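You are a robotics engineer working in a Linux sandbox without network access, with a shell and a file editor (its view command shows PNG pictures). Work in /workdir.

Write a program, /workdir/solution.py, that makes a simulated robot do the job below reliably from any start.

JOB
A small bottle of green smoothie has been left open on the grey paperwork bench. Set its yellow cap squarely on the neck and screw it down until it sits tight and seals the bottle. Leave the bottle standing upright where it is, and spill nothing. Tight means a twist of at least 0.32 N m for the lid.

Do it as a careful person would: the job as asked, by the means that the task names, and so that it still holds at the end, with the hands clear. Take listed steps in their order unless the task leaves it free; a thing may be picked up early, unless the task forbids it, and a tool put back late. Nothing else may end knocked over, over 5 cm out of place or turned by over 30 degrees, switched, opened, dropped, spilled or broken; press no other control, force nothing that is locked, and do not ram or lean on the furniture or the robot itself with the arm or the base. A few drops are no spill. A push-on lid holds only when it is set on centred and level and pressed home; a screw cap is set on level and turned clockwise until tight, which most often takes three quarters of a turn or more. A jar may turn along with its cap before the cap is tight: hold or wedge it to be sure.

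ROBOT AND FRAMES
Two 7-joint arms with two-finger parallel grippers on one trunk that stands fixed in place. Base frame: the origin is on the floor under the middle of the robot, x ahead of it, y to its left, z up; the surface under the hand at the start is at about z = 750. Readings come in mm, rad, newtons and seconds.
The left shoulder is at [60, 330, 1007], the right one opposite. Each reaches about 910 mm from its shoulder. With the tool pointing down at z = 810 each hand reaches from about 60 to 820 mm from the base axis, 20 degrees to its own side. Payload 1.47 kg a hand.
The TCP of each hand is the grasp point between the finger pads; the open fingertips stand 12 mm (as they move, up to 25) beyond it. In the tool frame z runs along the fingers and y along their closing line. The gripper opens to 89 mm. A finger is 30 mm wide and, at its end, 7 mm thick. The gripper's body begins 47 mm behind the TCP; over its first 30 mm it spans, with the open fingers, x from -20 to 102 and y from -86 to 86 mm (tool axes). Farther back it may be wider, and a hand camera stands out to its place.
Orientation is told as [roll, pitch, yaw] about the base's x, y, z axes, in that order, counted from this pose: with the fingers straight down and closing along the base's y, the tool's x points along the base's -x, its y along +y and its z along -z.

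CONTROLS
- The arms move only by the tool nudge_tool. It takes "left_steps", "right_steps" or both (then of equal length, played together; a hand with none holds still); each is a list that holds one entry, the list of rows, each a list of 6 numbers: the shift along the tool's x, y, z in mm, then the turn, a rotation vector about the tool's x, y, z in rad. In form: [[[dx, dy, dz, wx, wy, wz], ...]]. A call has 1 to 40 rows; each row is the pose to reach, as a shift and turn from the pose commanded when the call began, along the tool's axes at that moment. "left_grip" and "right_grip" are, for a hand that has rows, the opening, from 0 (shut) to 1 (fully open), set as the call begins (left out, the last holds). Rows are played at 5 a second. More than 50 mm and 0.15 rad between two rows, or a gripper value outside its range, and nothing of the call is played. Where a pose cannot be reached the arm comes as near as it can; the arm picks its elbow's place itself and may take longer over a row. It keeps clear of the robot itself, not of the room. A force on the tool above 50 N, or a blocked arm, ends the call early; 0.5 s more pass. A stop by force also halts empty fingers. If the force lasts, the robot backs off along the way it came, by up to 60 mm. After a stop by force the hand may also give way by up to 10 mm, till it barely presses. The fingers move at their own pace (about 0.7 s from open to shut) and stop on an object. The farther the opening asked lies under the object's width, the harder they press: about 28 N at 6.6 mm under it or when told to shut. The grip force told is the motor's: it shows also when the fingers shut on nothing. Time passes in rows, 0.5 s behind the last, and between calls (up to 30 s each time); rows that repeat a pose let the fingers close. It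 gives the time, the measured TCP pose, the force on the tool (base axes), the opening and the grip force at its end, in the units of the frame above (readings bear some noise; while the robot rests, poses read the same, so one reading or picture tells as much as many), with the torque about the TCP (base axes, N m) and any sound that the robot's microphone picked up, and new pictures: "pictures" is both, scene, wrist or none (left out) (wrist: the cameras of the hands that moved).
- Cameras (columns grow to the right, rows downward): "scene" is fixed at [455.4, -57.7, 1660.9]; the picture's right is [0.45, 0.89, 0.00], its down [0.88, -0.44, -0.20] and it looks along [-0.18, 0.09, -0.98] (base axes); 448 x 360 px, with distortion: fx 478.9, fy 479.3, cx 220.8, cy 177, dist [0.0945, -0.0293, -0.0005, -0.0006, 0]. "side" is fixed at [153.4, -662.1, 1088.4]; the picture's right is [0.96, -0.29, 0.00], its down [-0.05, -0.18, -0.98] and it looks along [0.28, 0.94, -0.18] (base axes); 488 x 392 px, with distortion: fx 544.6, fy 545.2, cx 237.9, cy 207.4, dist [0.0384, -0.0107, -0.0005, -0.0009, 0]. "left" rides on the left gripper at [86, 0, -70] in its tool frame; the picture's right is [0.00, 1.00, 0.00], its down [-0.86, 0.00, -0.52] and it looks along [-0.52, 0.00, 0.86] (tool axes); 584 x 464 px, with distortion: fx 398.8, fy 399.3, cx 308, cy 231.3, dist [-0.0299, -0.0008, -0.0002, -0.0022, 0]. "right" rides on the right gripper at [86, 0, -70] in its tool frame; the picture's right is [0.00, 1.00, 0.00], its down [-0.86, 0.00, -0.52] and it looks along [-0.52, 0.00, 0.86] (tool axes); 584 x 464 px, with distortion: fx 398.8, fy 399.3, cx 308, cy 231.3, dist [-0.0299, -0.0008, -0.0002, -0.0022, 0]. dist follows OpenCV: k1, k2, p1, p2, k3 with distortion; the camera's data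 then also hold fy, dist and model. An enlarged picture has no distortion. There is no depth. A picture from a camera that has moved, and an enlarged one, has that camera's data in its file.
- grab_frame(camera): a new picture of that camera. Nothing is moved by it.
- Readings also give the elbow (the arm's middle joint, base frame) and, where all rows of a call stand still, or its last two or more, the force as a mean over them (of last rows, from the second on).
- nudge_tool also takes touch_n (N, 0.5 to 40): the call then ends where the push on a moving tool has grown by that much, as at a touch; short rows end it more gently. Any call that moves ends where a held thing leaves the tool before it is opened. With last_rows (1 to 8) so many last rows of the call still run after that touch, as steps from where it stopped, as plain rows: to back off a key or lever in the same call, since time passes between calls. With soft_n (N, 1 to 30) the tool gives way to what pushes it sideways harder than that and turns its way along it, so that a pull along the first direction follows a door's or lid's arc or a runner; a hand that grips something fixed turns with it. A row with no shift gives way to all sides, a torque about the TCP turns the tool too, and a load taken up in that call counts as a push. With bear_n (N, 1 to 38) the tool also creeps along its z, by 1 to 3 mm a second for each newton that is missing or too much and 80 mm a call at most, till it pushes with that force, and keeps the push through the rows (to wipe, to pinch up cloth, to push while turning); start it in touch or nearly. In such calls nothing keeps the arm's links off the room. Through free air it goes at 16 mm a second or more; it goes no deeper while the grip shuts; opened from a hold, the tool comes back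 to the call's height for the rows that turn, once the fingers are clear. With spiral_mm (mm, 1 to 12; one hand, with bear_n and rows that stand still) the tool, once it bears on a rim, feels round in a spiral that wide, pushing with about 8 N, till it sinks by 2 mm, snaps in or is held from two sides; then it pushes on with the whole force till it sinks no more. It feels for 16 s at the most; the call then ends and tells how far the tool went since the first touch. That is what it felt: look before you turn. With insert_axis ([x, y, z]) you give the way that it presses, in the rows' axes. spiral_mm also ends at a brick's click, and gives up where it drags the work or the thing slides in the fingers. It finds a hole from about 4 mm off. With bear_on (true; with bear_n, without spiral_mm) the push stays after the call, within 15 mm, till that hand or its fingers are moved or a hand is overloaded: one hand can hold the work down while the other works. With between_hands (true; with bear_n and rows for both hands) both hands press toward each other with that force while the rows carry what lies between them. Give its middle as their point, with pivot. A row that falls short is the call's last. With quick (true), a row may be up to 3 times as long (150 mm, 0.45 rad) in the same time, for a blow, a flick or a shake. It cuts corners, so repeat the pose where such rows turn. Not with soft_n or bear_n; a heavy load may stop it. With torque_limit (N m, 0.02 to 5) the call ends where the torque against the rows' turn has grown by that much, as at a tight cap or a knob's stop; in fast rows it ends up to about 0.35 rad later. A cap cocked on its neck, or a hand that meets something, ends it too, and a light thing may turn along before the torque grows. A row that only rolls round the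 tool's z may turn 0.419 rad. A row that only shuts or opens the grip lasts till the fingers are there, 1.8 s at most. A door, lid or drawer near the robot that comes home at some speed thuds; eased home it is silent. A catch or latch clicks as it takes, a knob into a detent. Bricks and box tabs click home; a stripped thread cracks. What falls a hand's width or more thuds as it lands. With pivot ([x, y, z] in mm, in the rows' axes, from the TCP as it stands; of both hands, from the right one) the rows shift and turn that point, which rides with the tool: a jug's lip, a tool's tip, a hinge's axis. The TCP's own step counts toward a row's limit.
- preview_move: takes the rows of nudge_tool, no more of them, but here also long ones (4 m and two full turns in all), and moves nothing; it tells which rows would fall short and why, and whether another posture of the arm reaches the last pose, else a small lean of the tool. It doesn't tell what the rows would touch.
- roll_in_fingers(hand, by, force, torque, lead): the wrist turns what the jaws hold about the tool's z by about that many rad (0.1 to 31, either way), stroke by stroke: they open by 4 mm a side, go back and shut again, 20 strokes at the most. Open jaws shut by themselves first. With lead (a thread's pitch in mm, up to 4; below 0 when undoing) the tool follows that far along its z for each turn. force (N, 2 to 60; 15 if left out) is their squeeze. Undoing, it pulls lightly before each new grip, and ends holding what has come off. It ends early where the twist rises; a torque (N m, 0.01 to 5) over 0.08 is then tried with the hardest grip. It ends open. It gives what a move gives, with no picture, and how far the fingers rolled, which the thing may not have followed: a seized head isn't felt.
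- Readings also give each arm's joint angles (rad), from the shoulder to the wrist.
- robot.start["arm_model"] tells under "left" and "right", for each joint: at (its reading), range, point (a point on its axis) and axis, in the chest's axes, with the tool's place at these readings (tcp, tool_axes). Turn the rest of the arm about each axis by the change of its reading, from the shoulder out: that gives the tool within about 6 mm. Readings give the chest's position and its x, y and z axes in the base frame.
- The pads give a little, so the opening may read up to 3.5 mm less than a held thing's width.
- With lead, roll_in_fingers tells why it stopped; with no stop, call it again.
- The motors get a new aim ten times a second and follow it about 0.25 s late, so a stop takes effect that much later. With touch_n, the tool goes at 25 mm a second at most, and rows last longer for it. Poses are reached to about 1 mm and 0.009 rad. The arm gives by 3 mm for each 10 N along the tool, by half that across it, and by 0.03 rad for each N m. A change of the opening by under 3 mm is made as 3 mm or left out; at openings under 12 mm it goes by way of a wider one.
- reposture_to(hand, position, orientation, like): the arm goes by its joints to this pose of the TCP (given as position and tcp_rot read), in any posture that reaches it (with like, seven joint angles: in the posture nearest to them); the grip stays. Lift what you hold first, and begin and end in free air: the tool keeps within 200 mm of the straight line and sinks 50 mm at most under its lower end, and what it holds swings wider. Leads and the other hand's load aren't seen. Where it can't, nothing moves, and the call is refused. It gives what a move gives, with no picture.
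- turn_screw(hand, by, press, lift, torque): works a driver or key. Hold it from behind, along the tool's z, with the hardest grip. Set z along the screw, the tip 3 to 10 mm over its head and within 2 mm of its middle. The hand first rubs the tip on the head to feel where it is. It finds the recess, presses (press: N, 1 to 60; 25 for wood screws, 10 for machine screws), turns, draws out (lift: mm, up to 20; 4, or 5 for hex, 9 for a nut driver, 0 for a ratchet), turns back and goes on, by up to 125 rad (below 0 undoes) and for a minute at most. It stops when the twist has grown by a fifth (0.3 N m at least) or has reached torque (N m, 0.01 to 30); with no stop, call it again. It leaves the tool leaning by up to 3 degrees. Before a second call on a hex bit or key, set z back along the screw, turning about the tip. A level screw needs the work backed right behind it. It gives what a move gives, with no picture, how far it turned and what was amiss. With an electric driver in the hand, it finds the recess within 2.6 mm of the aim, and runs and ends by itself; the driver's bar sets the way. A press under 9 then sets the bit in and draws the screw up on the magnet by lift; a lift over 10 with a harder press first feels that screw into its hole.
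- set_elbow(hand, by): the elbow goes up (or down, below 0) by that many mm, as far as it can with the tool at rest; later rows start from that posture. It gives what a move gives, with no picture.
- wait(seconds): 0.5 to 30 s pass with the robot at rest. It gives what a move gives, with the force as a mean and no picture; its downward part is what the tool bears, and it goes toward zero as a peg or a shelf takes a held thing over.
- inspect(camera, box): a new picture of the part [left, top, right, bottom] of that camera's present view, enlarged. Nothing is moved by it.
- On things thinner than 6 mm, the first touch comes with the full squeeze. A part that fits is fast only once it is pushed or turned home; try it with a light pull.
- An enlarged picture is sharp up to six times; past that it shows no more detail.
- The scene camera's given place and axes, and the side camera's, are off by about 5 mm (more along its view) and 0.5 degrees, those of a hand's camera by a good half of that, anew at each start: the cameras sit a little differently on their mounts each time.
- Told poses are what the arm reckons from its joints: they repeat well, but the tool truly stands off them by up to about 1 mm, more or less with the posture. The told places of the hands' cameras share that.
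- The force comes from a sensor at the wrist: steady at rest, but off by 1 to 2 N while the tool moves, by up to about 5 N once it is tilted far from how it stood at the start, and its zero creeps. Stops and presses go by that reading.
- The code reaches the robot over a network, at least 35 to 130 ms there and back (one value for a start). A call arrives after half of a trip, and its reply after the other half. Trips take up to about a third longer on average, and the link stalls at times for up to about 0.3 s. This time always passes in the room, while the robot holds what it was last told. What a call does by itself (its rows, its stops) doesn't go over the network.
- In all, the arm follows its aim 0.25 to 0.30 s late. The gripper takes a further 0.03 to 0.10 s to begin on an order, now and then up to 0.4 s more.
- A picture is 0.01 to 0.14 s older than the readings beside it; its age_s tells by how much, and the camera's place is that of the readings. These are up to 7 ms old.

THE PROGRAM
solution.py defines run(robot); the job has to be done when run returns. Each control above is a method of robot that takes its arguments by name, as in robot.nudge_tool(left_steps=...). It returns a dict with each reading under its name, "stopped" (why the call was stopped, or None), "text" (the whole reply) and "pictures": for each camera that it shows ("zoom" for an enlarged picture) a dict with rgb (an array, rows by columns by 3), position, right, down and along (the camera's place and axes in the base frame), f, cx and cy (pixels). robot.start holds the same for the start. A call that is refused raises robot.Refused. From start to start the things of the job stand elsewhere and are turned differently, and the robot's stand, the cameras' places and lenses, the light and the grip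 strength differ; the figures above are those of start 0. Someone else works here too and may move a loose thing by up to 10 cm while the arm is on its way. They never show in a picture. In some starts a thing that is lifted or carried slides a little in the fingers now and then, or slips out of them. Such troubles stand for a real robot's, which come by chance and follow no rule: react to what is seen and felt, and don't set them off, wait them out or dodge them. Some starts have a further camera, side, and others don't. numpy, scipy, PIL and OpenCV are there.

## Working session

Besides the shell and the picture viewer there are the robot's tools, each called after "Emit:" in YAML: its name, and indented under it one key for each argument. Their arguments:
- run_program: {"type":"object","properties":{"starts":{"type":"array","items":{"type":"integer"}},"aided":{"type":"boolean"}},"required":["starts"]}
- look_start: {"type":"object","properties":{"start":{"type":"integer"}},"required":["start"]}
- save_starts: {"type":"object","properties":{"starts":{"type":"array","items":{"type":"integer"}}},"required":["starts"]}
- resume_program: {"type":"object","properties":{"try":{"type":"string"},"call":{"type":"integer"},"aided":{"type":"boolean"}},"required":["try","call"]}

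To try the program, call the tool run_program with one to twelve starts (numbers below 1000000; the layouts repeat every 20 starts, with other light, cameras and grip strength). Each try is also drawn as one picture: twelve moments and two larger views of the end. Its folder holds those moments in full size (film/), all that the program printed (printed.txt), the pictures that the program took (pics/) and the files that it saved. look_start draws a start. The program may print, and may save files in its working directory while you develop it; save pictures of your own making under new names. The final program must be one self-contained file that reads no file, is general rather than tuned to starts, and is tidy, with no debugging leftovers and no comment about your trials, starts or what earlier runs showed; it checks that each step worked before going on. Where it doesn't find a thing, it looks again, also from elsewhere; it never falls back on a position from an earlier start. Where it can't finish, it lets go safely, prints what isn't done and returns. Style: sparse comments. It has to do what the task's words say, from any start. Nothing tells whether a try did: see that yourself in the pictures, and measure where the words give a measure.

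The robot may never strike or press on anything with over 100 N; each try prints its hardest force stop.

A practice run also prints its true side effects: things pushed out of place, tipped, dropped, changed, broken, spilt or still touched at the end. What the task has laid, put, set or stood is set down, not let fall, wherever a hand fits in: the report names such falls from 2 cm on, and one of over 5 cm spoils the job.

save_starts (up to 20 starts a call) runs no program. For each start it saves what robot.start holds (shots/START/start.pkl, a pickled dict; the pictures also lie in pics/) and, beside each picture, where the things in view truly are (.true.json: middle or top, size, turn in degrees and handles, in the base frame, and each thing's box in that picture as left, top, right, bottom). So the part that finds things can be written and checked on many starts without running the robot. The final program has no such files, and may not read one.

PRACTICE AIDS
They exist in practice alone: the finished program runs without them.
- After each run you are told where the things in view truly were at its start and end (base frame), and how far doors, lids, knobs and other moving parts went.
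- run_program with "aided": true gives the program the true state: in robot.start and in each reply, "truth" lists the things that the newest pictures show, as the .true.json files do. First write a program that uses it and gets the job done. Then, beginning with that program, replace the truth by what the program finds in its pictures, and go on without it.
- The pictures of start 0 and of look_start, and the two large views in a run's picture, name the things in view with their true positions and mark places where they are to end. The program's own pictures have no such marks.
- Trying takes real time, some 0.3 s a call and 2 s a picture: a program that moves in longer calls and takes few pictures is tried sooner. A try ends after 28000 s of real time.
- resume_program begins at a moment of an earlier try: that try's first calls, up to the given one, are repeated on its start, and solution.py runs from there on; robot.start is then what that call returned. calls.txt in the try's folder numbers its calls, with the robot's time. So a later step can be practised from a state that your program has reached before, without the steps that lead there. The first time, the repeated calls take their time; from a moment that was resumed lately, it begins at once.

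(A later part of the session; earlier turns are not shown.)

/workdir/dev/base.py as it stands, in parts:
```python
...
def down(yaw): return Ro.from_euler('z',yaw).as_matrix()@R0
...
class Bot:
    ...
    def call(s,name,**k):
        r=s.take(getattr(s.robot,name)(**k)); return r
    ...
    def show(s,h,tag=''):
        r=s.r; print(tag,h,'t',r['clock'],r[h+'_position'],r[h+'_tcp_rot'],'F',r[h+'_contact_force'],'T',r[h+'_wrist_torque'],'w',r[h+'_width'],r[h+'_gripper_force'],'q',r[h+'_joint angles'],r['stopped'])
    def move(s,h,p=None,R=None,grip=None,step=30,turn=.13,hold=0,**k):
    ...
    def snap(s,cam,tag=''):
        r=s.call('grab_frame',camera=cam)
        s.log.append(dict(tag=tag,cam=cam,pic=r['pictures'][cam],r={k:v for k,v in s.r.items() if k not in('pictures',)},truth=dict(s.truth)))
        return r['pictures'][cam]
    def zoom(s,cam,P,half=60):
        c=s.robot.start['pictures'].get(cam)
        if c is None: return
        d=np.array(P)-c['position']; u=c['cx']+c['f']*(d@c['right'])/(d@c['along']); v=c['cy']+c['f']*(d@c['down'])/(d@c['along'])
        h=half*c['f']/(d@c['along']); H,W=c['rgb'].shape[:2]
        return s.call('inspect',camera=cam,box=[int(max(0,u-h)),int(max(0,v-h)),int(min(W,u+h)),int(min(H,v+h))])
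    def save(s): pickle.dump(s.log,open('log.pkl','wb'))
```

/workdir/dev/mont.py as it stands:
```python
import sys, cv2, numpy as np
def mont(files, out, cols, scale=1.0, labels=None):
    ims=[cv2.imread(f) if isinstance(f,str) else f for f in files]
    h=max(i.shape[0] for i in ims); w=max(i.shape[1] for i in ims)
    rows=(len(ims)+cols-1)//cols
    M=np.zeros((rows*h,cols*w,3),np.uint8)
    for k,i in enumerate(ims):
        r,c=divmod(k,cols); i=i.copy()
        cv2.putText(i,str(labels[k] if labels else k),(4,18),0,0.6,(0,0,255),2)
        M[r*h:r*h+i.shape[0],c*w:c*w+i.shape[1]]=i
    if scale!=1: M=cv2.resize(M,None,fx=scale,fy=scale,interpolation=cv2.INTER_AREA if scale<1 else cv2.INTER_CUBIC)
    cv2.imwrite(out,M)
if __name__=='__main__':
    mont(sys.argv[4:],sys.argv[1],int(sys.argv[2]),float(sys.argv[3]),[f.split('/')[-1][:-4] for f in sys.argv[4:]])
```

```bash
cd /workdir; ls runs/002_start4 runs/002_start4/pics; cat runs/002_start4/printed.txt | cut -c1-260 | head -40; python3 dev/mont.py dev/m.png 4 0.75 runs/002_start4/pics/*left.png runs/002_start4/pics/*right.png
```

```text
runs/002_start4:
calls.txt
film
film.png
log.pkl
pics
printed.txt
solution.py

runs/002_start4/pics:
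000_left.json
000_left.png
000_right.json
000_right.png
000_scene.json
000_scene.png
000_side.json
000_side.png
002_left.json
002_left.png
004_left.json
004_left.png
007_left.json
007_left.png
009_left.json
009_left.png
011_left.json
011_left.png
017_left.json
017_left.png
018_side.json
018_side.png
019_zoom.json
019_zoom.png
022_right.json
022_right.png
024_right.json
024_right.png
026_right.json
026_right.png
030_right.json
030_right.png
032_right.json
032_right.png
033_zoom.json
033_zoom.png
036_right.json
036_right.png
038_right.json
038_right.png
039_side.json
039_side.png
041_right.json
041_right.png
042_zoom.json
042_zoom.png
<class 'list'> [{'name': 'smoothie bottle', 'centre': [449.0, 66.0, 824.0], 'size': [56.0, 56.0, 148.0], 'yaw': -79.0, 'tilt': 0, 'foot_top_z': [750.0, 898.0]}, {'name': 'lid', 'centre': [440.0, -110.0, 757.0], 'size': [41.0, 41.0, 15.0], 'yaw': 180.0, 'tilt':
clock: 2.8
left_position: [475.3, 213.9, 979.9]
left_tcp_rot: [0.023, 1.532, 1.416]
left_contact_force: [-0.6, -1.3, 1.0]
left_wrist_torque: [0.13, 0.02, 0.15]
left_width: 88.8
left_gripper_force: 0.1
left_joint angles: [-0.353, 0.367, 0.049, 2.073, 1.154, 1.834, -2.499]
left_elbow: [204.9, 381.0, 1262.1]
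right_position: [370.1, -128.0, 1123.6]
right_tcp_rot: [0.0, 0.0, 0.0]
right_contact_force: [0.0, 0.1, -0.3]
right_wrist_torque: [-0.01, -0.01, -0.01]
right_width: 88.8
right_gripper_force: 0.0
right_joint angles: [0.976, -0.368, -0.311, 1.937, -0.11, 1.557, -2.454]
right_elbow: [40.0, -387.9, 1298.1]
chest position: [-0.2, -0.1, 1007.2]
chest axes: [[1.0, 0.0001, 0.0], [-0.0001, 1.0, 0.0], [0.0, 0.0, 1.0]]
 left t 4.4 [474.8, 213.4, 879.6] [-0.005, 1.534, 1.393] F [-0.6, -1.2, 1.0] T [0.14, 0.03, 0.16] w 88.8 0.1 q [-0.344, 0.602, 0.052, 2.035, 1.121, 1.737, -2.677] None
 left t 5.8 [466.6, 164.8, 811.7] [-0.004, 1.531, 1.394] F [-1.0, -1.2, 1.0] T [0.13, 0.04, 0.21] w 88.8 0.1 q [-0.278, 0.749, 0.099, 2.039, 1.18, 1.602, -2.786] None
 left t 7.0 [459.4, 125.5, 812.4] [-0.012, 1.528, 1.388] F [-0.7, -1.1, 1.0] T [0.13, 0.03, 0.18] w 88.8 0.1 q [-0.232, 0.728, 0.147, 2.089, 1.248, 1.538, -2.798] None
 left t 10.0 [450.1, 71.0, 812.3] [-0.011, 1.531, 1.379] F [-0.7, -1.1, 1.1] T [0.15, 0.02, 0.18] w 88.8 0.1 q [-0.164, 0.721, 0.215, 2.121, 1.339, 1.457, -2.808] None
close 62 left t 11.9 [450.1, 71.1, 812.3] [-0.011, 1.529, 1.379] F [-0.7, -1.1, 1.0] T [0.14, 0.02, 0.18] w 62.0 0.1 q [-0.164, 0.721, 0.215, 2.121, 1.339, 1.456, -2.808] None
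close 58 left t 13.8 [450.1, 71.1, 812.3] [-0.012, 1.529, 1.377] F [-0.7, -1.1, 1.0] T [0.13, 0.03, 0.18] w 58.0 0.0 q [-0.164, 0.721, 0.215, 2.121, 1.339, 1.456, -2.808] None
close 55 left t 15.0 [450.0, 71.1, 812.3] [-0.014, 1.529, 1.375] F [-1.0, -1.0, 1.0] T [0.12, 0.02, 0.18] w 54.8 0.1 q [-0.164, 0.721, 0.215, 2.121, 1.339, 1.456, -2.808] None
close 52 left t 16.3 [450.0, 71.2, 812.3] [-0.014, 1.529, 1.377] F [-0.8, -0.9, 1.0] T [0.11, 0.04, 0.17] w 54.0 7.3 q [-0.166, 0.721, 0.215, 2.121, 1.339, 1.457, -2.808] None
{'name': 'smoothie bottle', 'centre': [449.0, 66.0, 824.0], 'size': [56.0, 56.0, 148.0], 'yaw': -79.0, 'tilt': 0, 'foot_top_z': [750.0, 898.0]}
 right t 18.7 [440.5, -110.3, 949.9] [-0.002, 0.002, -0.002] F [0.0, 0.1, -0.4] T [-0.02, -0.01, -0.01] w 88.8 0.0 q [0.935, -0.086, -0.403, 2.18, -0.038, 1.044, -2.585] None
 right t 20.3 [439.2, -109.6, 849.7] [0.0, 0.002, -0.002] F [0.1, 0.5, -0.4] T [-0.07, 0.01, -0.01] w 54.8 0.0 q [0.913, 0.079, -0.389, 2.323, 0.044, 0.749, -2.648] None
 right t 21.6 [440.8, -109.9, 800.1] [0.002, -0.005, 0.007] F [-0.2, 0.3, -0.1] T [-0.03, -0.04, -0.01] w 54.8 0.0 q [0.887, 0.197, -0.358, 2.356, 0.119, 0.599, -2.71] None
table right t 25.8 [439.7, -110.1, 771.8] [0.002, -0.004, -0.002] F [-0.5, 0.3, 0.3] T [-0.04, -0.06, -0.01] w 54.8 0.1 q [0.911, 0.276, -0.372, 2.363, 0.195, 0.525, -2.756] stopped in row 17 (right hand): the force on the tool changed by as much as was asked;
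clock: 25.8
left_position: [450.0, 71.2, 812.3]
left_tcp_rot: [-0.014, 1.531, 1.376]
left_contact_force: [-0.7, -1.0, 1.0]
left_wrist_torque: [0.16, 0.04, 0.17]
left_width: 54.0
left_gripper_force: 7.7
```

View /workdir/runs/002_start4/film.png

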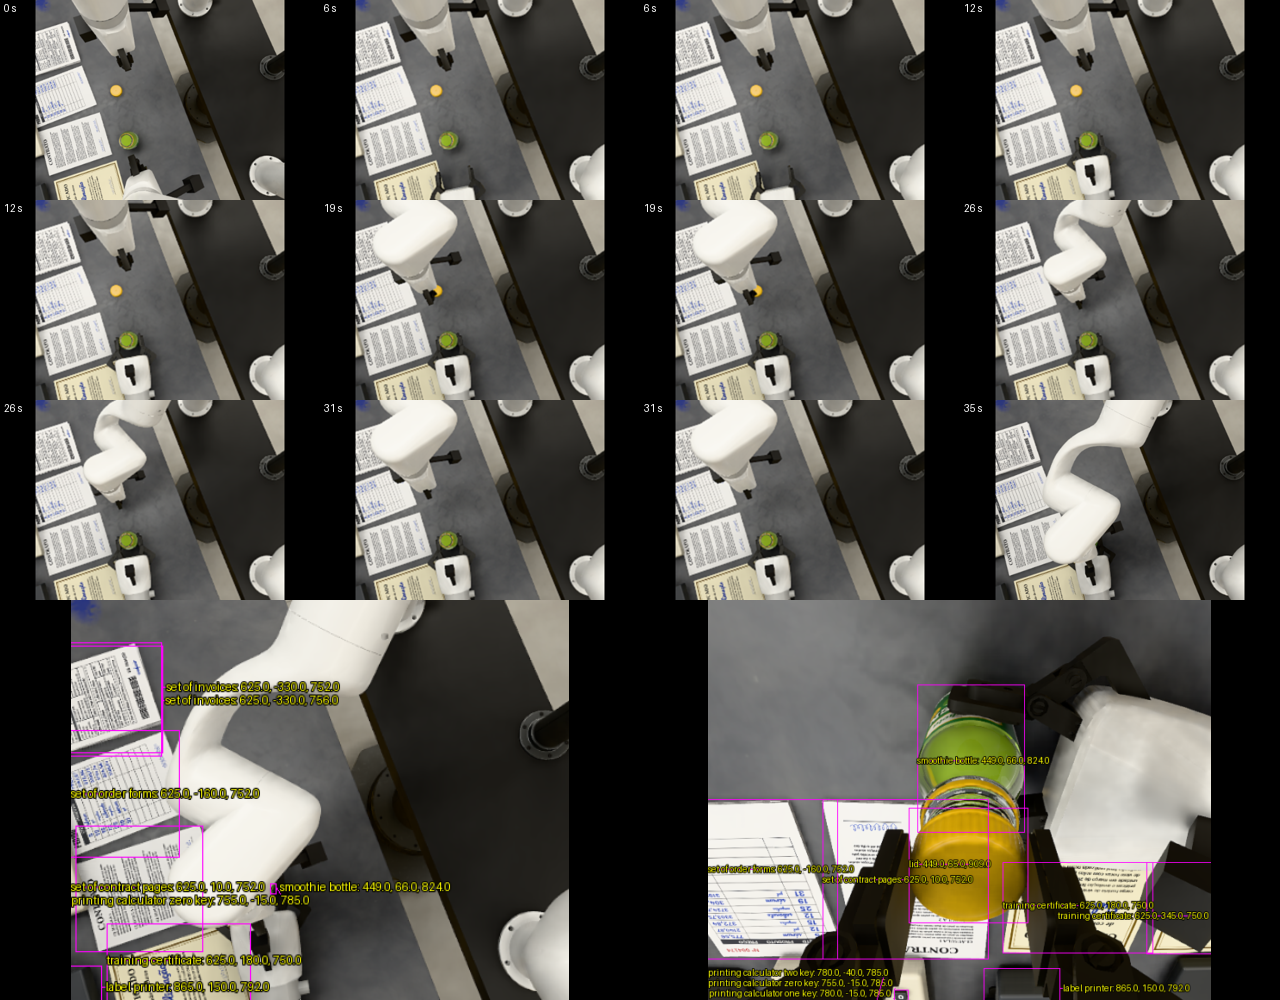

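View /workdir/dev/m.png

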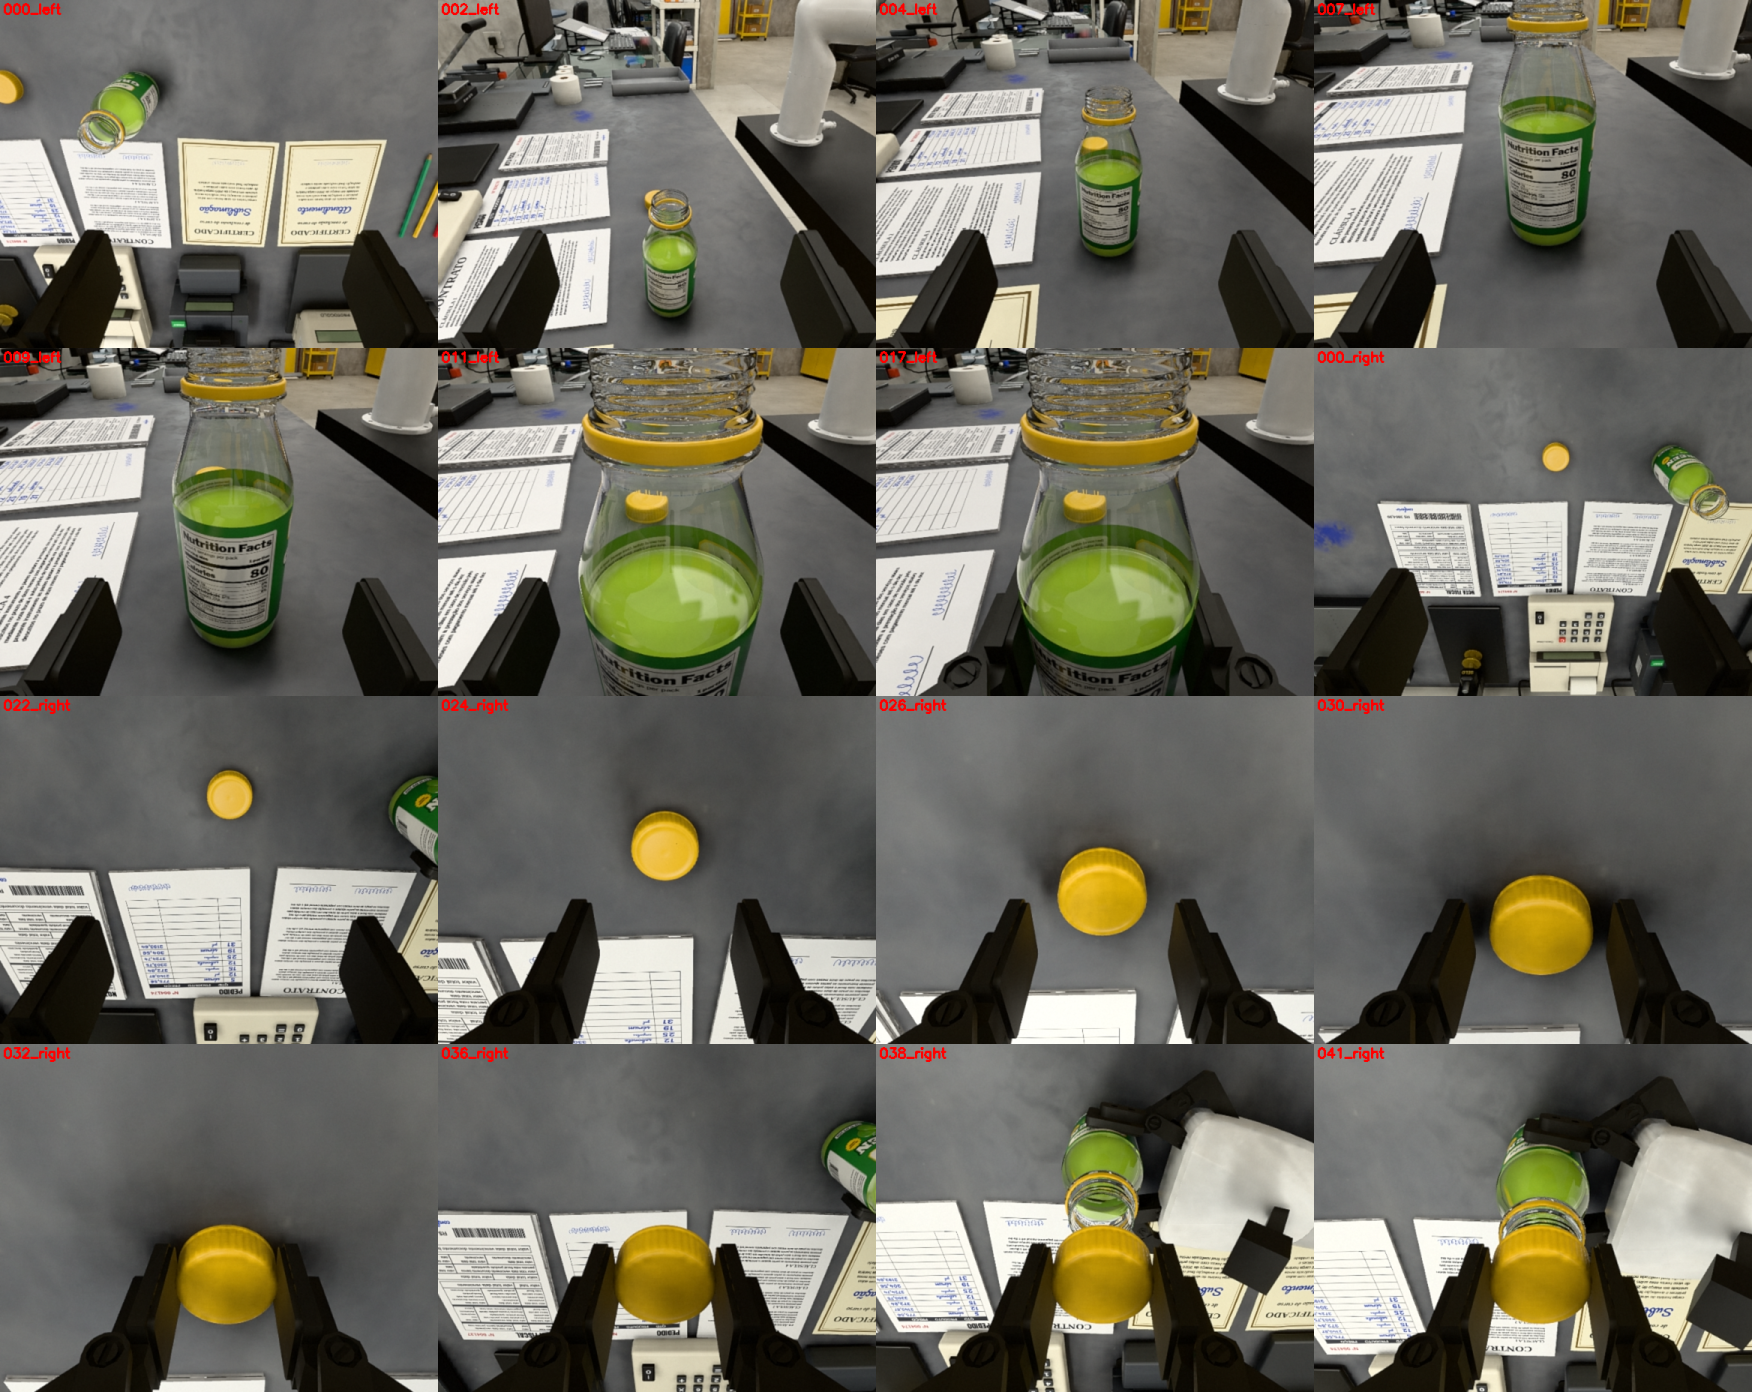

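```bash
cd /workdir; cat runs/002_start4/calls.txt | cut -c1-150 | tail -12; python3 dev/mont.py dev/m.png 3 0.9 runs/002_start4/pics/*zoom.png runs/002_start4/pics/039_side.png runs/002_start4/pics/041_right.png runs/002_start4/pics/038_right.png; cat runs/002_start4/pics/042_zoom.json
```

```text
26 26.7 s grab_frame
27 28.8 s nudge_tool
28 28.9 s grab_frame
29 29.0 s inspect
30 31.1 s nudge_tool
31 31.2 s grab_frame
32 33.1 s nudge_tool
33 33.2 s grab_frame
34 33.3 s grab_frame
35 34.4 s nudge_tool
36 34.5 s grab_frame
37 34.6 s inspect
{"position": [69.6, -582.4, 1140.0], "right": [0.9086, -0.4177, 0.0], "down": [-0.1095, -0.2383, -0.965], "along": [0.4031, 0.8768, -0.2623], "f": 2203.1, "cx": 39.3, "cy": 98.3, "age_s": 0.082}
```

View /workdir/dev/m.png

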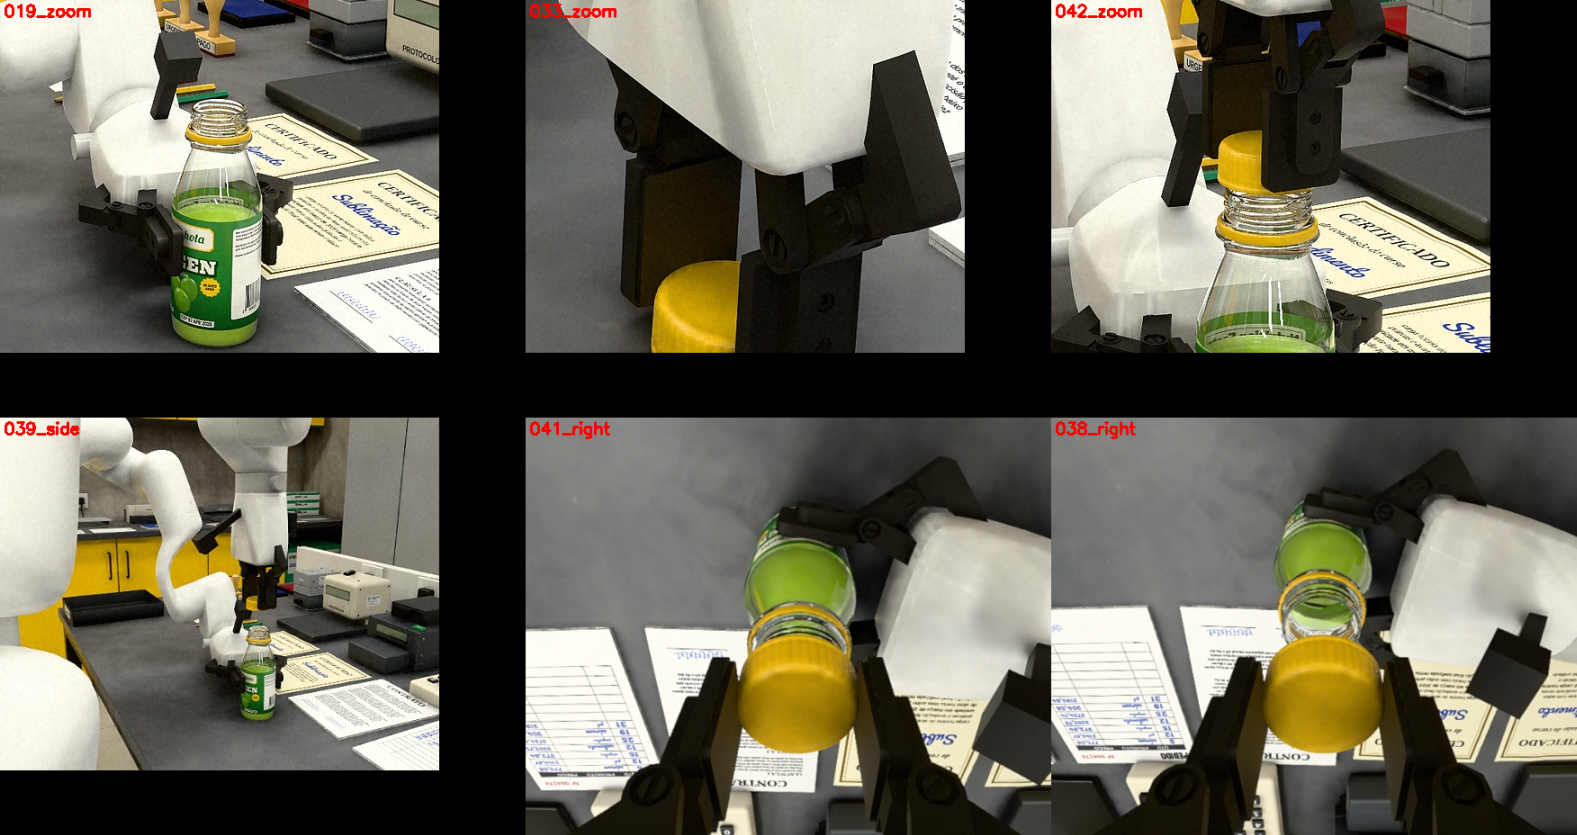

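```bash
cd /workdir; cat > dev/e2.py <<'E'
def run(robot):
    b=Bot(robot)
    try: go(b)
    finally: b.save()
def go(b):
    B=np.array([449.,66]); Rr=down(0)
    r=b.call('wait',seconds=.5); b.show('right'); b.show('left')
    b.move('left',grip=48/89,hold=3); b.show('left')
    b.move('right',grip=0,hold=3); b.show('right')
    r=b.move('right',[*B,905],Rr,step=1,touch_n=3); b.show('right','touch'); b.snap('left'); print(b.truth['lid'])
    r=b.move('right',hold=4,bear_n=6); b.show('right','bear'); print(r['text'][-300:]); b.zoom('side',[*B,895],40)
    for k in range(14):
        rows=[[0,0,0,0,0,.1*(i+1)] for i in range(4)]; rows+=[rows[-1]]
        r=b.call('nudge_tool',right_steps=[rows],bear_n=6,torque_limit=0.4)
        b.show('right',f'turn{k}'); print('    L',r['left_contact_force'],r['left_wrist_torque'],[l for l in r['text'].split('\n') if not l.startswith(('left','right_','chest','clock'))])
        if k%4==3 or r['stopped']: b.snap('left'); print(b.truth['lid'],b.truth['smoothie bottle'])
        if r['stopped']: break
    b.zoom('side',[*B,895],40); b.snap('right')
    r=b.call('wait',seconds=.5); b.show('right'); b.show('left')
E
cat dev/base.py dev/e2.py > solution.py
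```

```text
(no output)
```

Emit:
resume_program:
  try: "002_start4"
  call: 37
  aided: true

```text
start 4: the program ran to its end; ended at 70 s after 26 calls; force stops 0; side effects: smoothie bottle is still touched; smoothie bottle/cap is still touched; picture: runs/003_start4/film.png
truly, at the start (base frame, mm): smoothie bottle middle [449.0, 66.0, 824.0], turned -79.0 degrees; lid middle [440.0, -110.0, 757.0], turned 180.0 degrees; training certificate middle [625.0, 180.0, 750.0], its own corners [[524.0, 259.0, 751.0], [517.0, 111.0, 750.0], [726.0, 101.0, 750.0], [734.0, 248.0, 750.0]], 100% lying open; training certificate middle [625.0, 345.0, 750.0], its own corners [[519.0, 416.0, 750.0], [522.0, 268.0, 750.0], [732.0, 273.0, 750.0], [728.0, 421.0, 751.0]], 100% lying open; set of contract pages middle [625.0, 10.0, 752.0], turned -92.0 degrees
truly, at the end (base frame, mm): smoothie bottle middle [449.0, 68.0, 824.0], turned -120.0 degrees; lid middle [449.0, 68.0, 894.0], turned -130.0 degrees; set of contract pages middle [625.0, 10.0, 752.0], turned -92.0 degrees; training certificate middle [625.0, 180.0, 750.0], its own corners [[524.0, 259.0, 751.0], [517.0, 111.0, 750.0], [726.0, 101.0, 750.0], [734.0, 248.0, 750.0]], 100% lying open; set of order forms middle [625.0, -160.0, 752.0], turned -88.0 degrees; printing calculator zero key middle [755.0, -15.0, 785.0], slid to -0.0 (shut 0.0, open 2.0); printing calculator total key middle [755.0, -40.0, 785.0], slid to -0.0 (shut 0.0, open 2.0); training certificate middle [625.0, 345.0, 750.0], its own corners [[519.0, 416.0, 750.0], [522.0, 268.0, 750.0], [732.0, 273.0, 750.0], [728.0, 421.0, 751.0]], 100% lying open; printing calculator one key middle [780.0, -15.0, 785.0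], slid to -0.0 (shut 0.0, open 2.0); label printer print key middle [833.0, 97.0, 838.0], slid to -0.0 (shut 0.0, open 2.0); label printer middle [865.0, 150.0, 792.0], turned -90.0 degrees; set of invoices middle [625.0, -330.0, 756.0], turned -90.0 degrees; set of invoices middle [625.0, -330.0, 752.0], turned -92.0 degrees
truly, parts that move: label printer print key slides from 0 (shut) to 2 (open) mm: -0 at the start, -0 to -0 on the way, -0 at the end; printing calculator zero key slides from 0 (shut) to 2 (open) mm: -0 at the start, -0 to -0 on the way, -0 at the end; printing calculator total key slides from 0 (shut) to 2 (open) mm: -0 at the start, -0 to -0 on the way, -0 at the end; printing calculator one key slides from 0 (shut) to 2 (open) mm: -0 at the start, -0 to -0 on the way, -0 at the end; printing calculator two key slides from 0 (shut) to 2 (open) mm: -0 at the start, -0 to -0 on the way, -0 at the end; printing calculator four key slides from 0 (shut) to 2 (open) mm: -0 at the start, -0 to -0 on the way, -0 at the end; printing calculator three key slides from 0 (shut) to 2 (open) mm: -0 at the start, -0 to -0 on the way, -0 at the end; printing calculator five key slides from 0 (shut) to 2 (open) mm: -0 at the start, -0 to -0 on the way, -0 at the end
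0.0, -0.003, 2.285] F [-1.1, -0.1, 5.7] T [-0.17, -0.18, 0.03] w 40.4 27.5 q [1.403, 0.417, -0.712, 1.761, 0.309, 1.077, 1.443] None
    L [-0.1, 0.2, 1.3] [0.28, 0.04, 0.12] ["right joints allow a turn about the tool's z of: [1.92, -4.712]"]
turn10 right t 63.1 [448.8, 65.8, 914.6] [-0.002, -0.002, 1.888] F [-0.9, -1.9, 6.4] T [-0.11, 0.0, 0.19] w 40.4 27.4 q [1.452, 0.433, -0.768, 1.763, 0.337, 1.08, 1.824] None
    L [-0.7, 0.6, 1.2] [0.15, 0.02, -0.02] ["right joints allow a turn about the tool's z of: [1.571, -5.061]"]
turn11 right t 65.2 [449.3, 66.7, 914.5] [0.0, -0.002, 1.506] F [-1.2, 0.0, 5.9] T [-0.04, -0.05, 0.57] w 40.4 27.5 q [1.492, 0.454, -0.822, 1.758, 0.372, 1.091, 2.183] None
    L [0.0, -1.8, 1.0] [0.12, 0.07, -0.44] ["right joints allow a turn about the tool's z of: [1.222, -5.585]"]
{'name': 'lid', 'centre': [449.0, 67.0, 894.0], 'size': [41.0, 41.0, 15.0], 'yaw': -94.0, 'tilt': 0, 'foot_top_z': [887.0, 902.0]} {'name': 'smoothie bottle', 'centre': [449.0, 67.0, 824.0], 'size': [56.0, 56.0, 148.0], 'yaw': -87.0, 'tilt': 0, 'foot_top_z': [750.0, 898.0]}
turn12 right t 67.3 [449.6, 67.0, 914.4] [-0.002, -0.005, 1.098] F [-0.1, 0.7, 5.8] T [0.05, -0.07, 0.25] w 40.4 27.3 q [1.541, 0.478, -0.885, 1.758, 0.412, 1.098, 2.566] None
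    L [1.0, 0.7, 1.2] [0.13, -0.03, -0.07] ["right joints allow a turn about the tool's z of: [0.873, -5.934]"]
turn13 right t 68.8 [448.7, 67.7, 914.4] [0.002, -0.003, 0.813] F [0.2, 0.8, -0.2] T [0.02, -0.1, -0.17] w 40.4 27.4 q [1.571, 0.496, -0.923, 1.754, 0.44, 1.108, 2.833] stopped in row 5 (right hand): the torque grew by the amount asked; the commanded pose is now the measured one
    L [-1.7, -1.1, 1.9] [0.19, -0.01, 0.28] ["right joints allow a turn about the tool's z of: [0.524, -6.109]", 'stopped in row 5 (right hand): the torque grew by the amount asked; the commanded pose is now the measured one']
{'name': 'lid', 'centre': [449.0, 68.0, 894.0], 'size': [41.0, 41.0, 15.0], 'yaw': -131.0, 'tilt': 0, 'foot_top_z': [886.0, 902.0]} {'name': 'smoothie bottle', 'centre': [449.0, 68.0, 824.0], 'size': [56.0, 56.0, 148.0], 'yaw': -121.0, 'tilt': 0, 'foot_top_z': [750.0, 898.0]}
 right t 70.2 [448.9, 67.6, 914.4] [0.002, -0.003, 0.826] F [0.3, 0.8, -0.1] T [-0.05, -0.02, -0.23] w 40.4 27.5 q [1.569, 0.496, -0.922, 1.754, 0.44, 1.108, 2.82] None
 left t 70.2 [449.2, 69.7, 812.2] [-0.047, 1.532, 1.332] F [-1.1, -1.5, 1.0] T [0.13, 0.04, 0.36] w 53.2 14.4 q [-0.164, 0.726, 0.216, 2.112, 1.33, 1.461, -2.805] None
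```

```bash
cd /workdir; cat runs/003_start4/printed.txt | sed 's/ q \[[^]]*\]//; s/\["right joints[^"]*"//' | cut -c1-230 | head -42; python3 dev/mont.py dev/m.png 4 0.7 runs/003_start4/pics/0[1-9]*.png runs/003_start4/pics/00[1-9]*.png; ls runs/003_start4/pics/*.png
```

```text
 right t 35.7 [449.3, 65.4, 929.4] [-0.002, 0.002, -0.002] F [-0.2, 0.3, 0.1] T [-0.06, -0.03, -0.01] w 40.4 16.8 None
 left t 35.7 [450.2, 71.0, 812.2] [-0.014, 1.531, 1.375] F [-0.8, -1.1, 1.0] T [0.11, 0.05, 0.16] w 54.0 7.0 None
 left t 37.4 [450.2, 71.1, 812.2] [-0.012, 1.531, 1.377] F [-1.0, -0.9, 1.5] T [0.11, 0.04, 0.17] w 53.6 16.3 None
 right t 38.9 [449.3, 65.3, 929.3] [-0.002, 0.002, -0.002] F [-0.2, 0.3, 0.1] T [-0.05, -0.03, -0.01] w 40.4 27.6 None
touch right t 42.6 [448.7, 65.7, 917.2] [-0.002, 0.003, -0.004] F [-0.1, 0.1, 0.3] T [-0.02, 0.05, -0.02] w 40.4 27.5 stopped in row 16 (right hand): the force on the tool changed by as much as was asked; the commanded pose now li
{'name': 'lid', 'centre': [449.0, 66.0, 897.0], 'size': [41.0, 41.0, 15.0], 'yaw': 180.0, 'tilt': 0, 'foot_top_z': [889.0, 905.0]}
bear right t 44.4 [448.9, 66.0, 917.2] [-0.002, 0.003, -0.004] F [-1.7, -1.7, 5.7] T [-0.12, 0.01, -0.02] w 40.4 27.9 None
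gripper_force: 27.9
right_joint angles: [1.037, 0.34, -0.278, 1.761, 0.106, 1.059, -2.416]
right_elbow: [146.0, -212.0, 1266.2]
right joints allow a turn about the tool's z of: [5.934, -0.698]
chest position: [-0.3, -0.1, 1007.2]
chest axes: [[1.0, 0.0, 0.0001], [0.0, 1.0, 0.0], [-0.0001, 0.0, 1.0]]
turn0 right t 46.0 [449.0, 66.1, 917.0] [-0.004, 0.004, -0.4] F [-2.9, -2.0, 6.5] T [-0.11, -0.02, 0.0] w 40.4 27.8 None
    L [0.0, -0.1, 1.1] [0.02, 0.18, 0.14] ]
turn1 right t 47.7 [449.0, 66.2, 916.8] [-0.004, 0.003, -0.799] F [-1.3, -1.6, 5.9] T [-0.15, 0.03, 0.0] w 40.4 28.1 None
    L [-0.5, -0.1, 1.6] [0.14, 0.05, 0.15] ]
turn2 right t 49.4 [449.0, 66.0, 916.6] [-0.002, 0.004, -1.197] F [-0.9, -0.2, 5.5] T [-0.1, 0.02, 0.02] w 40.4 26.7 None
    L [-0.8, -0.2, 1.5] [0.2, -0.04, 0.17] ]
turn3 right t 51.0 [449.0, 65.9, 916.3] [-0.002, 0.004, -1.6] F [-0.7, 0.1, 4.0] T [-0.07, 0.01, 0.03] w 40.4 27.1 None
    L [-0.2, -0.2, 1.1] [0.16, 0.03, 0.12] ]
{'name': 'lid', 'centre': [449.0, 66.0, 896.0], 'size': [41.0, 41.0, 15.0], 'yaw': 88.0, 'tilt': 0, 'foot_top_z': [888.0, 904.0]} {'name': 'smoothie bottle', 'centre': [449.0, 66.0, 824.0], 'size': [56.0, 56.0, 148.0], 'yaw': -80.
turn4 right t 52.8 [449.2, 66.0, 916.0] [-0.002, 0.002, -2.0] F [-0.3, -1.3, 5.6] T [-0.02, 0.03, 0.03] w 40.4 27.5 None
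    L [-0.3, -0.1, 1.1] [0.12, 0.08, 0.11] ]
turn5 right t 54.5 [449.3, 66.0, 915.7] [0.0, 0.002, -2.398] F [-1.4, -0.4, 5.6] T [-0.04, -0.08, 0.03] w 40.4 27.7 None
    L [0.1, 0.2, 1.0] [0.14, 0.01, 0.11] ]
turn6 right t 56.1 [449.4, 66.2, 915.5] [0.0, 0.002, -2.803] F [-1.0, -1.8, 6.1] T [-0.04, -0.04, 0.03] w 40.4 27.3 None
    L [-0.1, 0.2, 1.1] [0.08, 0.07, 0.1] ]
turn7 right t 57.8 [449.5, 65.9, 915.2] [-0.002, 0.0, 3.086] F [-1.1, -0.8, 5.8] T [-0.22, -0.06, 0.03] w 40.4 27.8 None
    L [-0.1, -0.1, 1.3] [0.22, 0.04, 0.11] ]
{'name': 'lid', 'centre': [449.0, 66.0, 895.0], 'size': [41.0, 41.0, 15.0], 'yaw': -3.0, 'tilt': 0, 'foot_top_z': [887.0, 903.0]} {'name': 'smoothie bottle', 'centre': [449.0, 66.0, 824.0], 'size': [56.0, 56.0, 148.0], 'yaw': -81.
turn8 right t 59.6 [449.2, 65.8, 914.9] [-0.002, 0.002, 2.684] F [-1.9, -2.2, 6.6] T [-0.1, 0.01, 0.01] w 40.4 27.7 None
    L [-0.3, 0.1, 1.1] [-0.01, 0.11, 0.17] ]
turn9 right t 61.4 [449.5, 65.6, 914.7] [0.0, -0.003, 2.285] F [-1.1, -0.1, 5.7] T [-0.17, -0.18, 0.03] w 40.4 27.5 None
    L [-0.1, 0.2, 1.3] [0.28, 0.04, 0.12] ]
turn10 right t 63.1 [448.8, 65.8, 914.6] [-0.002, -0.002, 1.888] F [-0.9, -1.9, 6.4] T [-0.11, 0.0, 0.19] w 40.4 27.4 None
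    L [-0.7, 0.6, 1.2] [0.15, 0.02, -0.02] ]
turn11 right t 65.2 [449.3, 66.7, 914.5] [0.0, -0.002, 1.506] F [-1.2, 0.0, 5.9] T [-0.04, -0.05, 0.57] w 40.4 27.5 None
    L [0.0, -1.8, 1.0] [0.12, 0.07, -0.44] ]
{'name': 'lid', 'centre': [449.0, 67.0, 894.0], 'size': [41.0, 41.0, 15.0], 'yaw': -94.0, 'tilt': 0, 'foot_top_z': [887.0, 902.0]} {'name': 'smoothie bottle', 'centre': [449.0, 67.0, 824.0], 'size': [56.0, 56.0, 148.0], 'yaw': -87
turn12 right t 67.3 [449.6, 67.0, 914.4] [-0.002, -0.005, 1.098] F [-0.1, 0.7, 5.8] T [0.05, -0.07, 0.25] w 40.4 27.3 None
    L [1.0, 0.7, 1.2] [0.13, -0.03, -0.07] ]
runs/003_start4/pics/043_zoom.png
runs/003_start4/pics/050_left.png
runs/003_start4/pics/057_left.png
runs/003_start4/pics/063_left.png
runs/003_start4/pics/070_left.png
runs/003_start4/pics/074_left.png
runs/003_start4/pics/075_right.png[ WARN:0@0.061] global loadsave.cpp:275 findDecoder imread_('runs/003_start4/pics/00[1-9]*.png'): can't open/read file: check file path/integrity
Traceback (most recent call last):
  File "/workdir/dev/mont.py", line 14, in <module>
    mont(sys.argv[4:],sys.argv[1],int(sys.argv[2]),float(sys.argv[3]),[f.split('/')[-1][:-4] for f in sys.argv[4:]])
    ~~~~^^^^^^^^^^^^^^^^^^^^^^^^^^^^^^^^^^^^^^^^^^^^^^^^^^^^^^^^^^^^^^^^^^^^^^^^^^^^^^^^^^^^^^^^^^^^^^^^^^^^^^^^^^^^
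  File "/workdir/dev/mont.py", line 4, in mont
    h=max(i.shape[0] for i in ims); w=max(i.shape[1] for i in ims)
  File "/workdir/dev/mont.py", line 4, in <genexpr>
    h=max(i.shape[0] for i in ims); w=max(i.shape[1] for i in ims)
          ^^^^^^^
AttributeError: 'NoneType' object has no attribute 'shape'
```

```bash
cd /workdir; python3 dev/mont.py dev/m.png 4 0.7 runs/003_start4/pics/*.png; cat > dev/e3.py <<'E'
def run(robot):
    b=Bot(robot)
    try: go(b)
    finally: b.save()
def go(b):
    b.move('left',grip=0,hold=3); b.show('left')
    for k in range(22):
        rows=[[0,0,0,0,0,.025*(i+1)] for i in range(2)]; rows+=[rows[-1]]*3
        r=b.call('nudge_tool',right_steps=[rows],bear_n=6)
        print(k,r['right_position'],r['right_tcp_rot'][2],r['right_contact_force'],r['right_wrist_torque'][2],'L',r['left_wrist_torque'][2],r['left_width'],r['left_gripper_force'],[l for l in r['text'].split('\n') if not l.startswith(('left','right','chest','clock'))])
        if k%2==1: b.snap('left'); print('     ',b.truth['lid']['yaw'],b.truth['smoothie bottle']['yaw'],b.truth['smoothie bottle']['centre'])
E
cat dev/base.py dev/e3.py > solution.py; cat runs/003_start4/calls.txt | tail -28
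```

```text
36 34.5 s grab_frame
37 34.6 s inspect
38 35.7 s wait
39 37.4 s nudge_tool
40 38.9 s nudge_tool
41 42.6 s nudge_tool
42 42.7 s grab_frame
43 44.4 s nudge_tool
44 46.0 s nudge_tool
45 47.7 s nudge_tool
46 49.4 s nudge_tool
47 51.0 s nudge_tool
48 51.1 s grab_frame
49 52.8 s nudge_tool
50 54.5 s nudge_tool
51 56.1 s nudge_tool
52 57.8 s nudge_tool
53 57.9 s grab_frame
54 59.6 s nudge_tool
55 61.4 s nudge_tool
56 63.1 s nudge_tool
57 65.2 s nudge_tool
58 65.3 s grab_frame
59 67.3 s nudge_tool
60 68.8 s nudge_tool
61 69.0 s grab_frame
62 69.1 s grab_frame
63 70.2 s wait
```

View /workdir/dev/m.png

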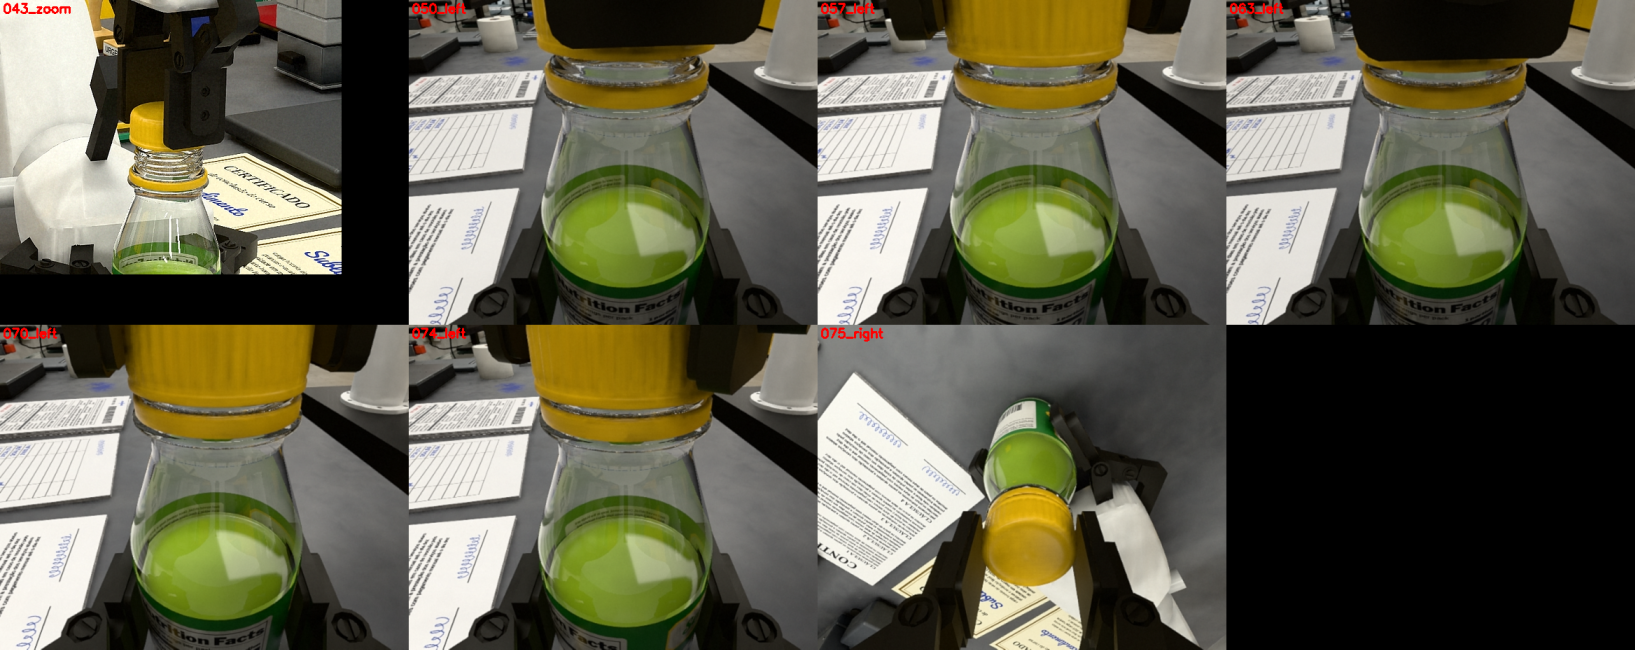

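Emit:
resume_program:
  try: "003_start4"
  call: 55
  aided: true

```text
start 4: the program ran to its end; ended at 101 s after 34 calls; force stops 0; side effects: smoothie bottle is still touched; smoothie bottle/cap is still touched; picture: runs/004_start4/film.png
truly, at the start (base frame, mm): smoothie bottle middle [449.0, 66.0, 824.0], turned -79.0 degrees; lid middle [440.0, -110.0, 757.0], turned 180.0 degrees; training certificate middle [625.0, 180.0, 750.0], its own corners [[524.0, 259.0, 751.0], [517.0, 111.0, 750.0], [726.0, 101.0, 750.0], [734.0, 248.0, 750.0]], 100% lying open; training certificate middle [625.0, 345.0, 750.0], its own corners [[519.0, 416.0, 750.0], [522.0, 268.0, 750.0], [732.0, 273.0, 750.0], [728.0, 421.0, 751.0]], 100% lying open; set of contract pages middle [625.0, 10.0, 752.0], turned -92.0 degrees
truly, at the end (base frame, mm): smoothie bottle middle [449.0, 67.0, 824.0], turned -88.0 degrees; lid middle [449.0, 67.0, 894.0], turned -99.0 degrees; set of contract pages middle [625.0, 10.0, 752.0], turned -92.0 degrees; training certificate middle [625.0, 180.0, 750.0], its own corners [[524.0, 259.0, 751.0], [517.0, 111.0, 750.0], [726.0, 101.0, 750.0], [734.0, 248.0, 750.0]], 100% lying open; set of order forms middle [625.0, -160.0, 752.0], turned -88.0 degrees; printing calculator zero key middle [755.0, -15.0, 785.0], slid to -0.0 (shut 0.0, open 2.0); printing calculator total key middle [755.0, -40.0, 785.0], slid to -0.0 (shut 0.0, open 2.0); training certificate middle [625.0, 345.0, 750.0], its own corners [[519.0, 416.0, 750.0], [522.0, 268.0, 750.0], [732.0, 273.0, 750.0], [728.0, 421.0, 751.0]], 100% lying open; printing calculator one key middle [780.0, -15.0, 785.0], slid to -0.0 (shut 0.0, open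 2.0); label printer print key middle [833.0, 97.0, 838.0], slid to -0.0 (shut 0.0, open 2.0); label printer middle [865.0, 150.0, 792.0], turned -90.0 degrees; set of invoices middle [625.0, -330.0, 756.0], turned -90.0 degrees; set of invoices middle [625.0, -330.0, 752.0], turned -92.0 degrees
truly, parts that move: printing calculator zero key slides from 0 (shut) to 2 (open) mm: -0 at the start, -0 to -0 on the way, -0 at the end; printing calculator total key slides from 0 (shut) to 2 (open) mm: -0 at the start, -0 to -0 on the way, -0 at the end; printing calculator one key slides from 0 (shut) to 2 (open) mm: -0 at the start, -0 to -0 on the way, -0 at the end; printing calculator two key slides from 0 (shut) to 2 (open) mm: -0 at the start, -0 to -0 on the way, -0 at the end; label printer print key slides from 0 (shut) to 2 (open) mm: -0 at the start, -0 to -0 on the way, -0 at the end
 left t 62.9 [450.4, 71.5, 812.2] [0.016, 1.529, 1.405] F [0.0, -0.7, 1.3] T [0.16, 0.02, 0.14] w 52.8 25.5 q [-0.166, 0.721, 0.213, 2.121, 1.337, 1.457, -2.805] None
0 [449.2, 65.8, 914.7] 2.232 [-0.5, -1.7, 6.1] 0.03 L 0.15 52.8 26.1 []
1 [449.0, 65.7, 914.5] 2.183 [0.1, -0.4, 4.5] 0.02 L 0.14 52.8 25.6 []
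      -55.0 -81.0 [449.0, 66.0, 824.0]
2 [449.2, 65.7, 914.4] 2.135 [-0.7, -0.7, 5.8] 0.01 L 0.07 52.8 26.9 []
3 [449.2, 65.9, 914.3] 2.082 [-1.6, -2.1, 5.9] -0.01 L 0.15 52.8 25.5 []
      -61.0 -81.0 [449.0, 66.0, 824.0]
4 [449.1, 65.8, 914.3] 2.037 [-0.8, -0.3, 5.8] 0.01 L 0.14 52.8 26.0 []
5 [449.2, 65.9, 914.3] 1.99 [-1.2, -0.4, 6.0] 0.09 L 0.06 52.8 25.9 []
      -66.0 -81.0 [449.0, 66.0, 824.0]
6 [449.2, 66.1, 914.3] 1.939 [-1.0, -0.7, 4.6] 0.15 L 0.04 52.8 25.7 []
7 [449.2, 66.0, 914.3] 1.889 [-1.0, -1.0, 6.3] 0.22 L -0.1 52.8 26.0 []
      -72.0 -81.0 [449.0, 66.0, 824.0]
8 [449.1, 66.0, 914.2] 1.841 [-0.5, -0.8, 6.1] 0.25 L -0.13 52.8 25.7 []
9 [449.3, 66.1, 914.2] 1.796 [-2.0, -1.6, 6.8] 0.34 L -0.2 52.8 25.8 []
      -77.0 -82.0 [449.0, 66.0, 824.0]
10 [449.0, 66.4, 914.4] 1.745 [-0.9, 0.0, 4.8] 0.31 L -0.2 52.4 25.1 []
11 [448.8, 66.4, 914.4] 1.7 [-0.5, 0.4, 6.0] 0.38 L -0.24 52.0 24.1 []
      -82.0 -85.0 [449.0, 67.0, 824.0]
12 [448.8, 66.6, 914.3] 1.647 [-0.5, -0.1, 5.8] 0.43 L -0.32 52.0 24.4 []
13 [448.8, 66.6, 914.3] 1.604 [-1.0, -0.4, 6.2] 0.49 L -0.34 52.0 23.8 []
      -88.0 -86.0 [449.0, 67.0, 824.0]
14 [448.8, 66.6, 914.3] 1.553 [-0.6, -0.3, 6.3] 0.57 L -0.43 52.0 24.1 []
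15 [448.8, 66.7, 914.2] 1.502 [-0.1, 0.3, 4.5] 0.57 L -0.42 52.0 24.0 []
      -94.0 -86.0 [449.0, 67.0, 824.0]
16 [448.9, 66.8, 914.2] 1.452 [-1.2, -0.7, 5.9] 0.57 L -0.47 52.0 24.0 []
17 [449.0, 67.1, 914.3] 1.407 [-1.0, -0.3, 5.8] 0.76 L -0.63 52.0 24.0 []
      -98.0 -87.0 [449.0, 67.0, 824.0]
18 [449.0, 67.1, 914.3] 1.365 [-0.1, 0.4, 5.7] 0.83 L -0.72 52.0 23.5 []
19 [449.1, 67.0, 914.1] 1.313 [0.3, 0.7, 5.3] 0.77 L -0.63 52.0 23.3 []
      -99.0 -88.0 [449.0, 67.0, 824.0]
20 [449.1, 67.1, 913.9] 1.262 [0.3, 0.4, 5.7] 0.76 L -0.63 52.0 24.4 []
21 [449.4, 67.1, 913.5] 1.207 [-0.2, 0.3, 4.7] 0.73 L -0.62 52.0 24.2 []
      -99.0 -88.0 [449.0, 67.0, 824.0]
```

```bash
cd /workdir; cat > dev/e4.py <<'E'
def run(robot):
    b=Bot(robot)
    try: go(b)
    finally: b.save()
def go(b):
    B=np.array([449.,66]); Rr=down(0)
    b.move('left',grip=0,hold=3); b.move('right',grip=0,hold=3)
    def sh(t):
        r=b.r; print(t,r['right_position'],r['right_tcp_rot'],r['right_contact_force'],r['right_wrist_torque'],r['right_width'],(r['stopped'] or '')[:70])
    for off in ((7,0),(5,0),(4,0),(0,4),(3,0),(0,-3),(2,0),(0,0)):
        b.move('right',[*(B+off),930],Rr); b.move('right',[*(B+off),929],Rr); sh(f'{off} over')
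        b.move('right',[*(B+off),910],Rr,step=1,touch_n=3); sh('   touch')
        b.move('right',hold=4,bear_n=8); sh('   bear'); b.snap('left'); print('   ',b.truth['lid'],b.truth['smoothie bottle']['centre'])
        b.move('right',[*(B+off),930],Rr,step=2,touch_n=10); sh('   up')
E
cat dev/base.py dev/e4.py > solution.py
```

```text
(no output)
```

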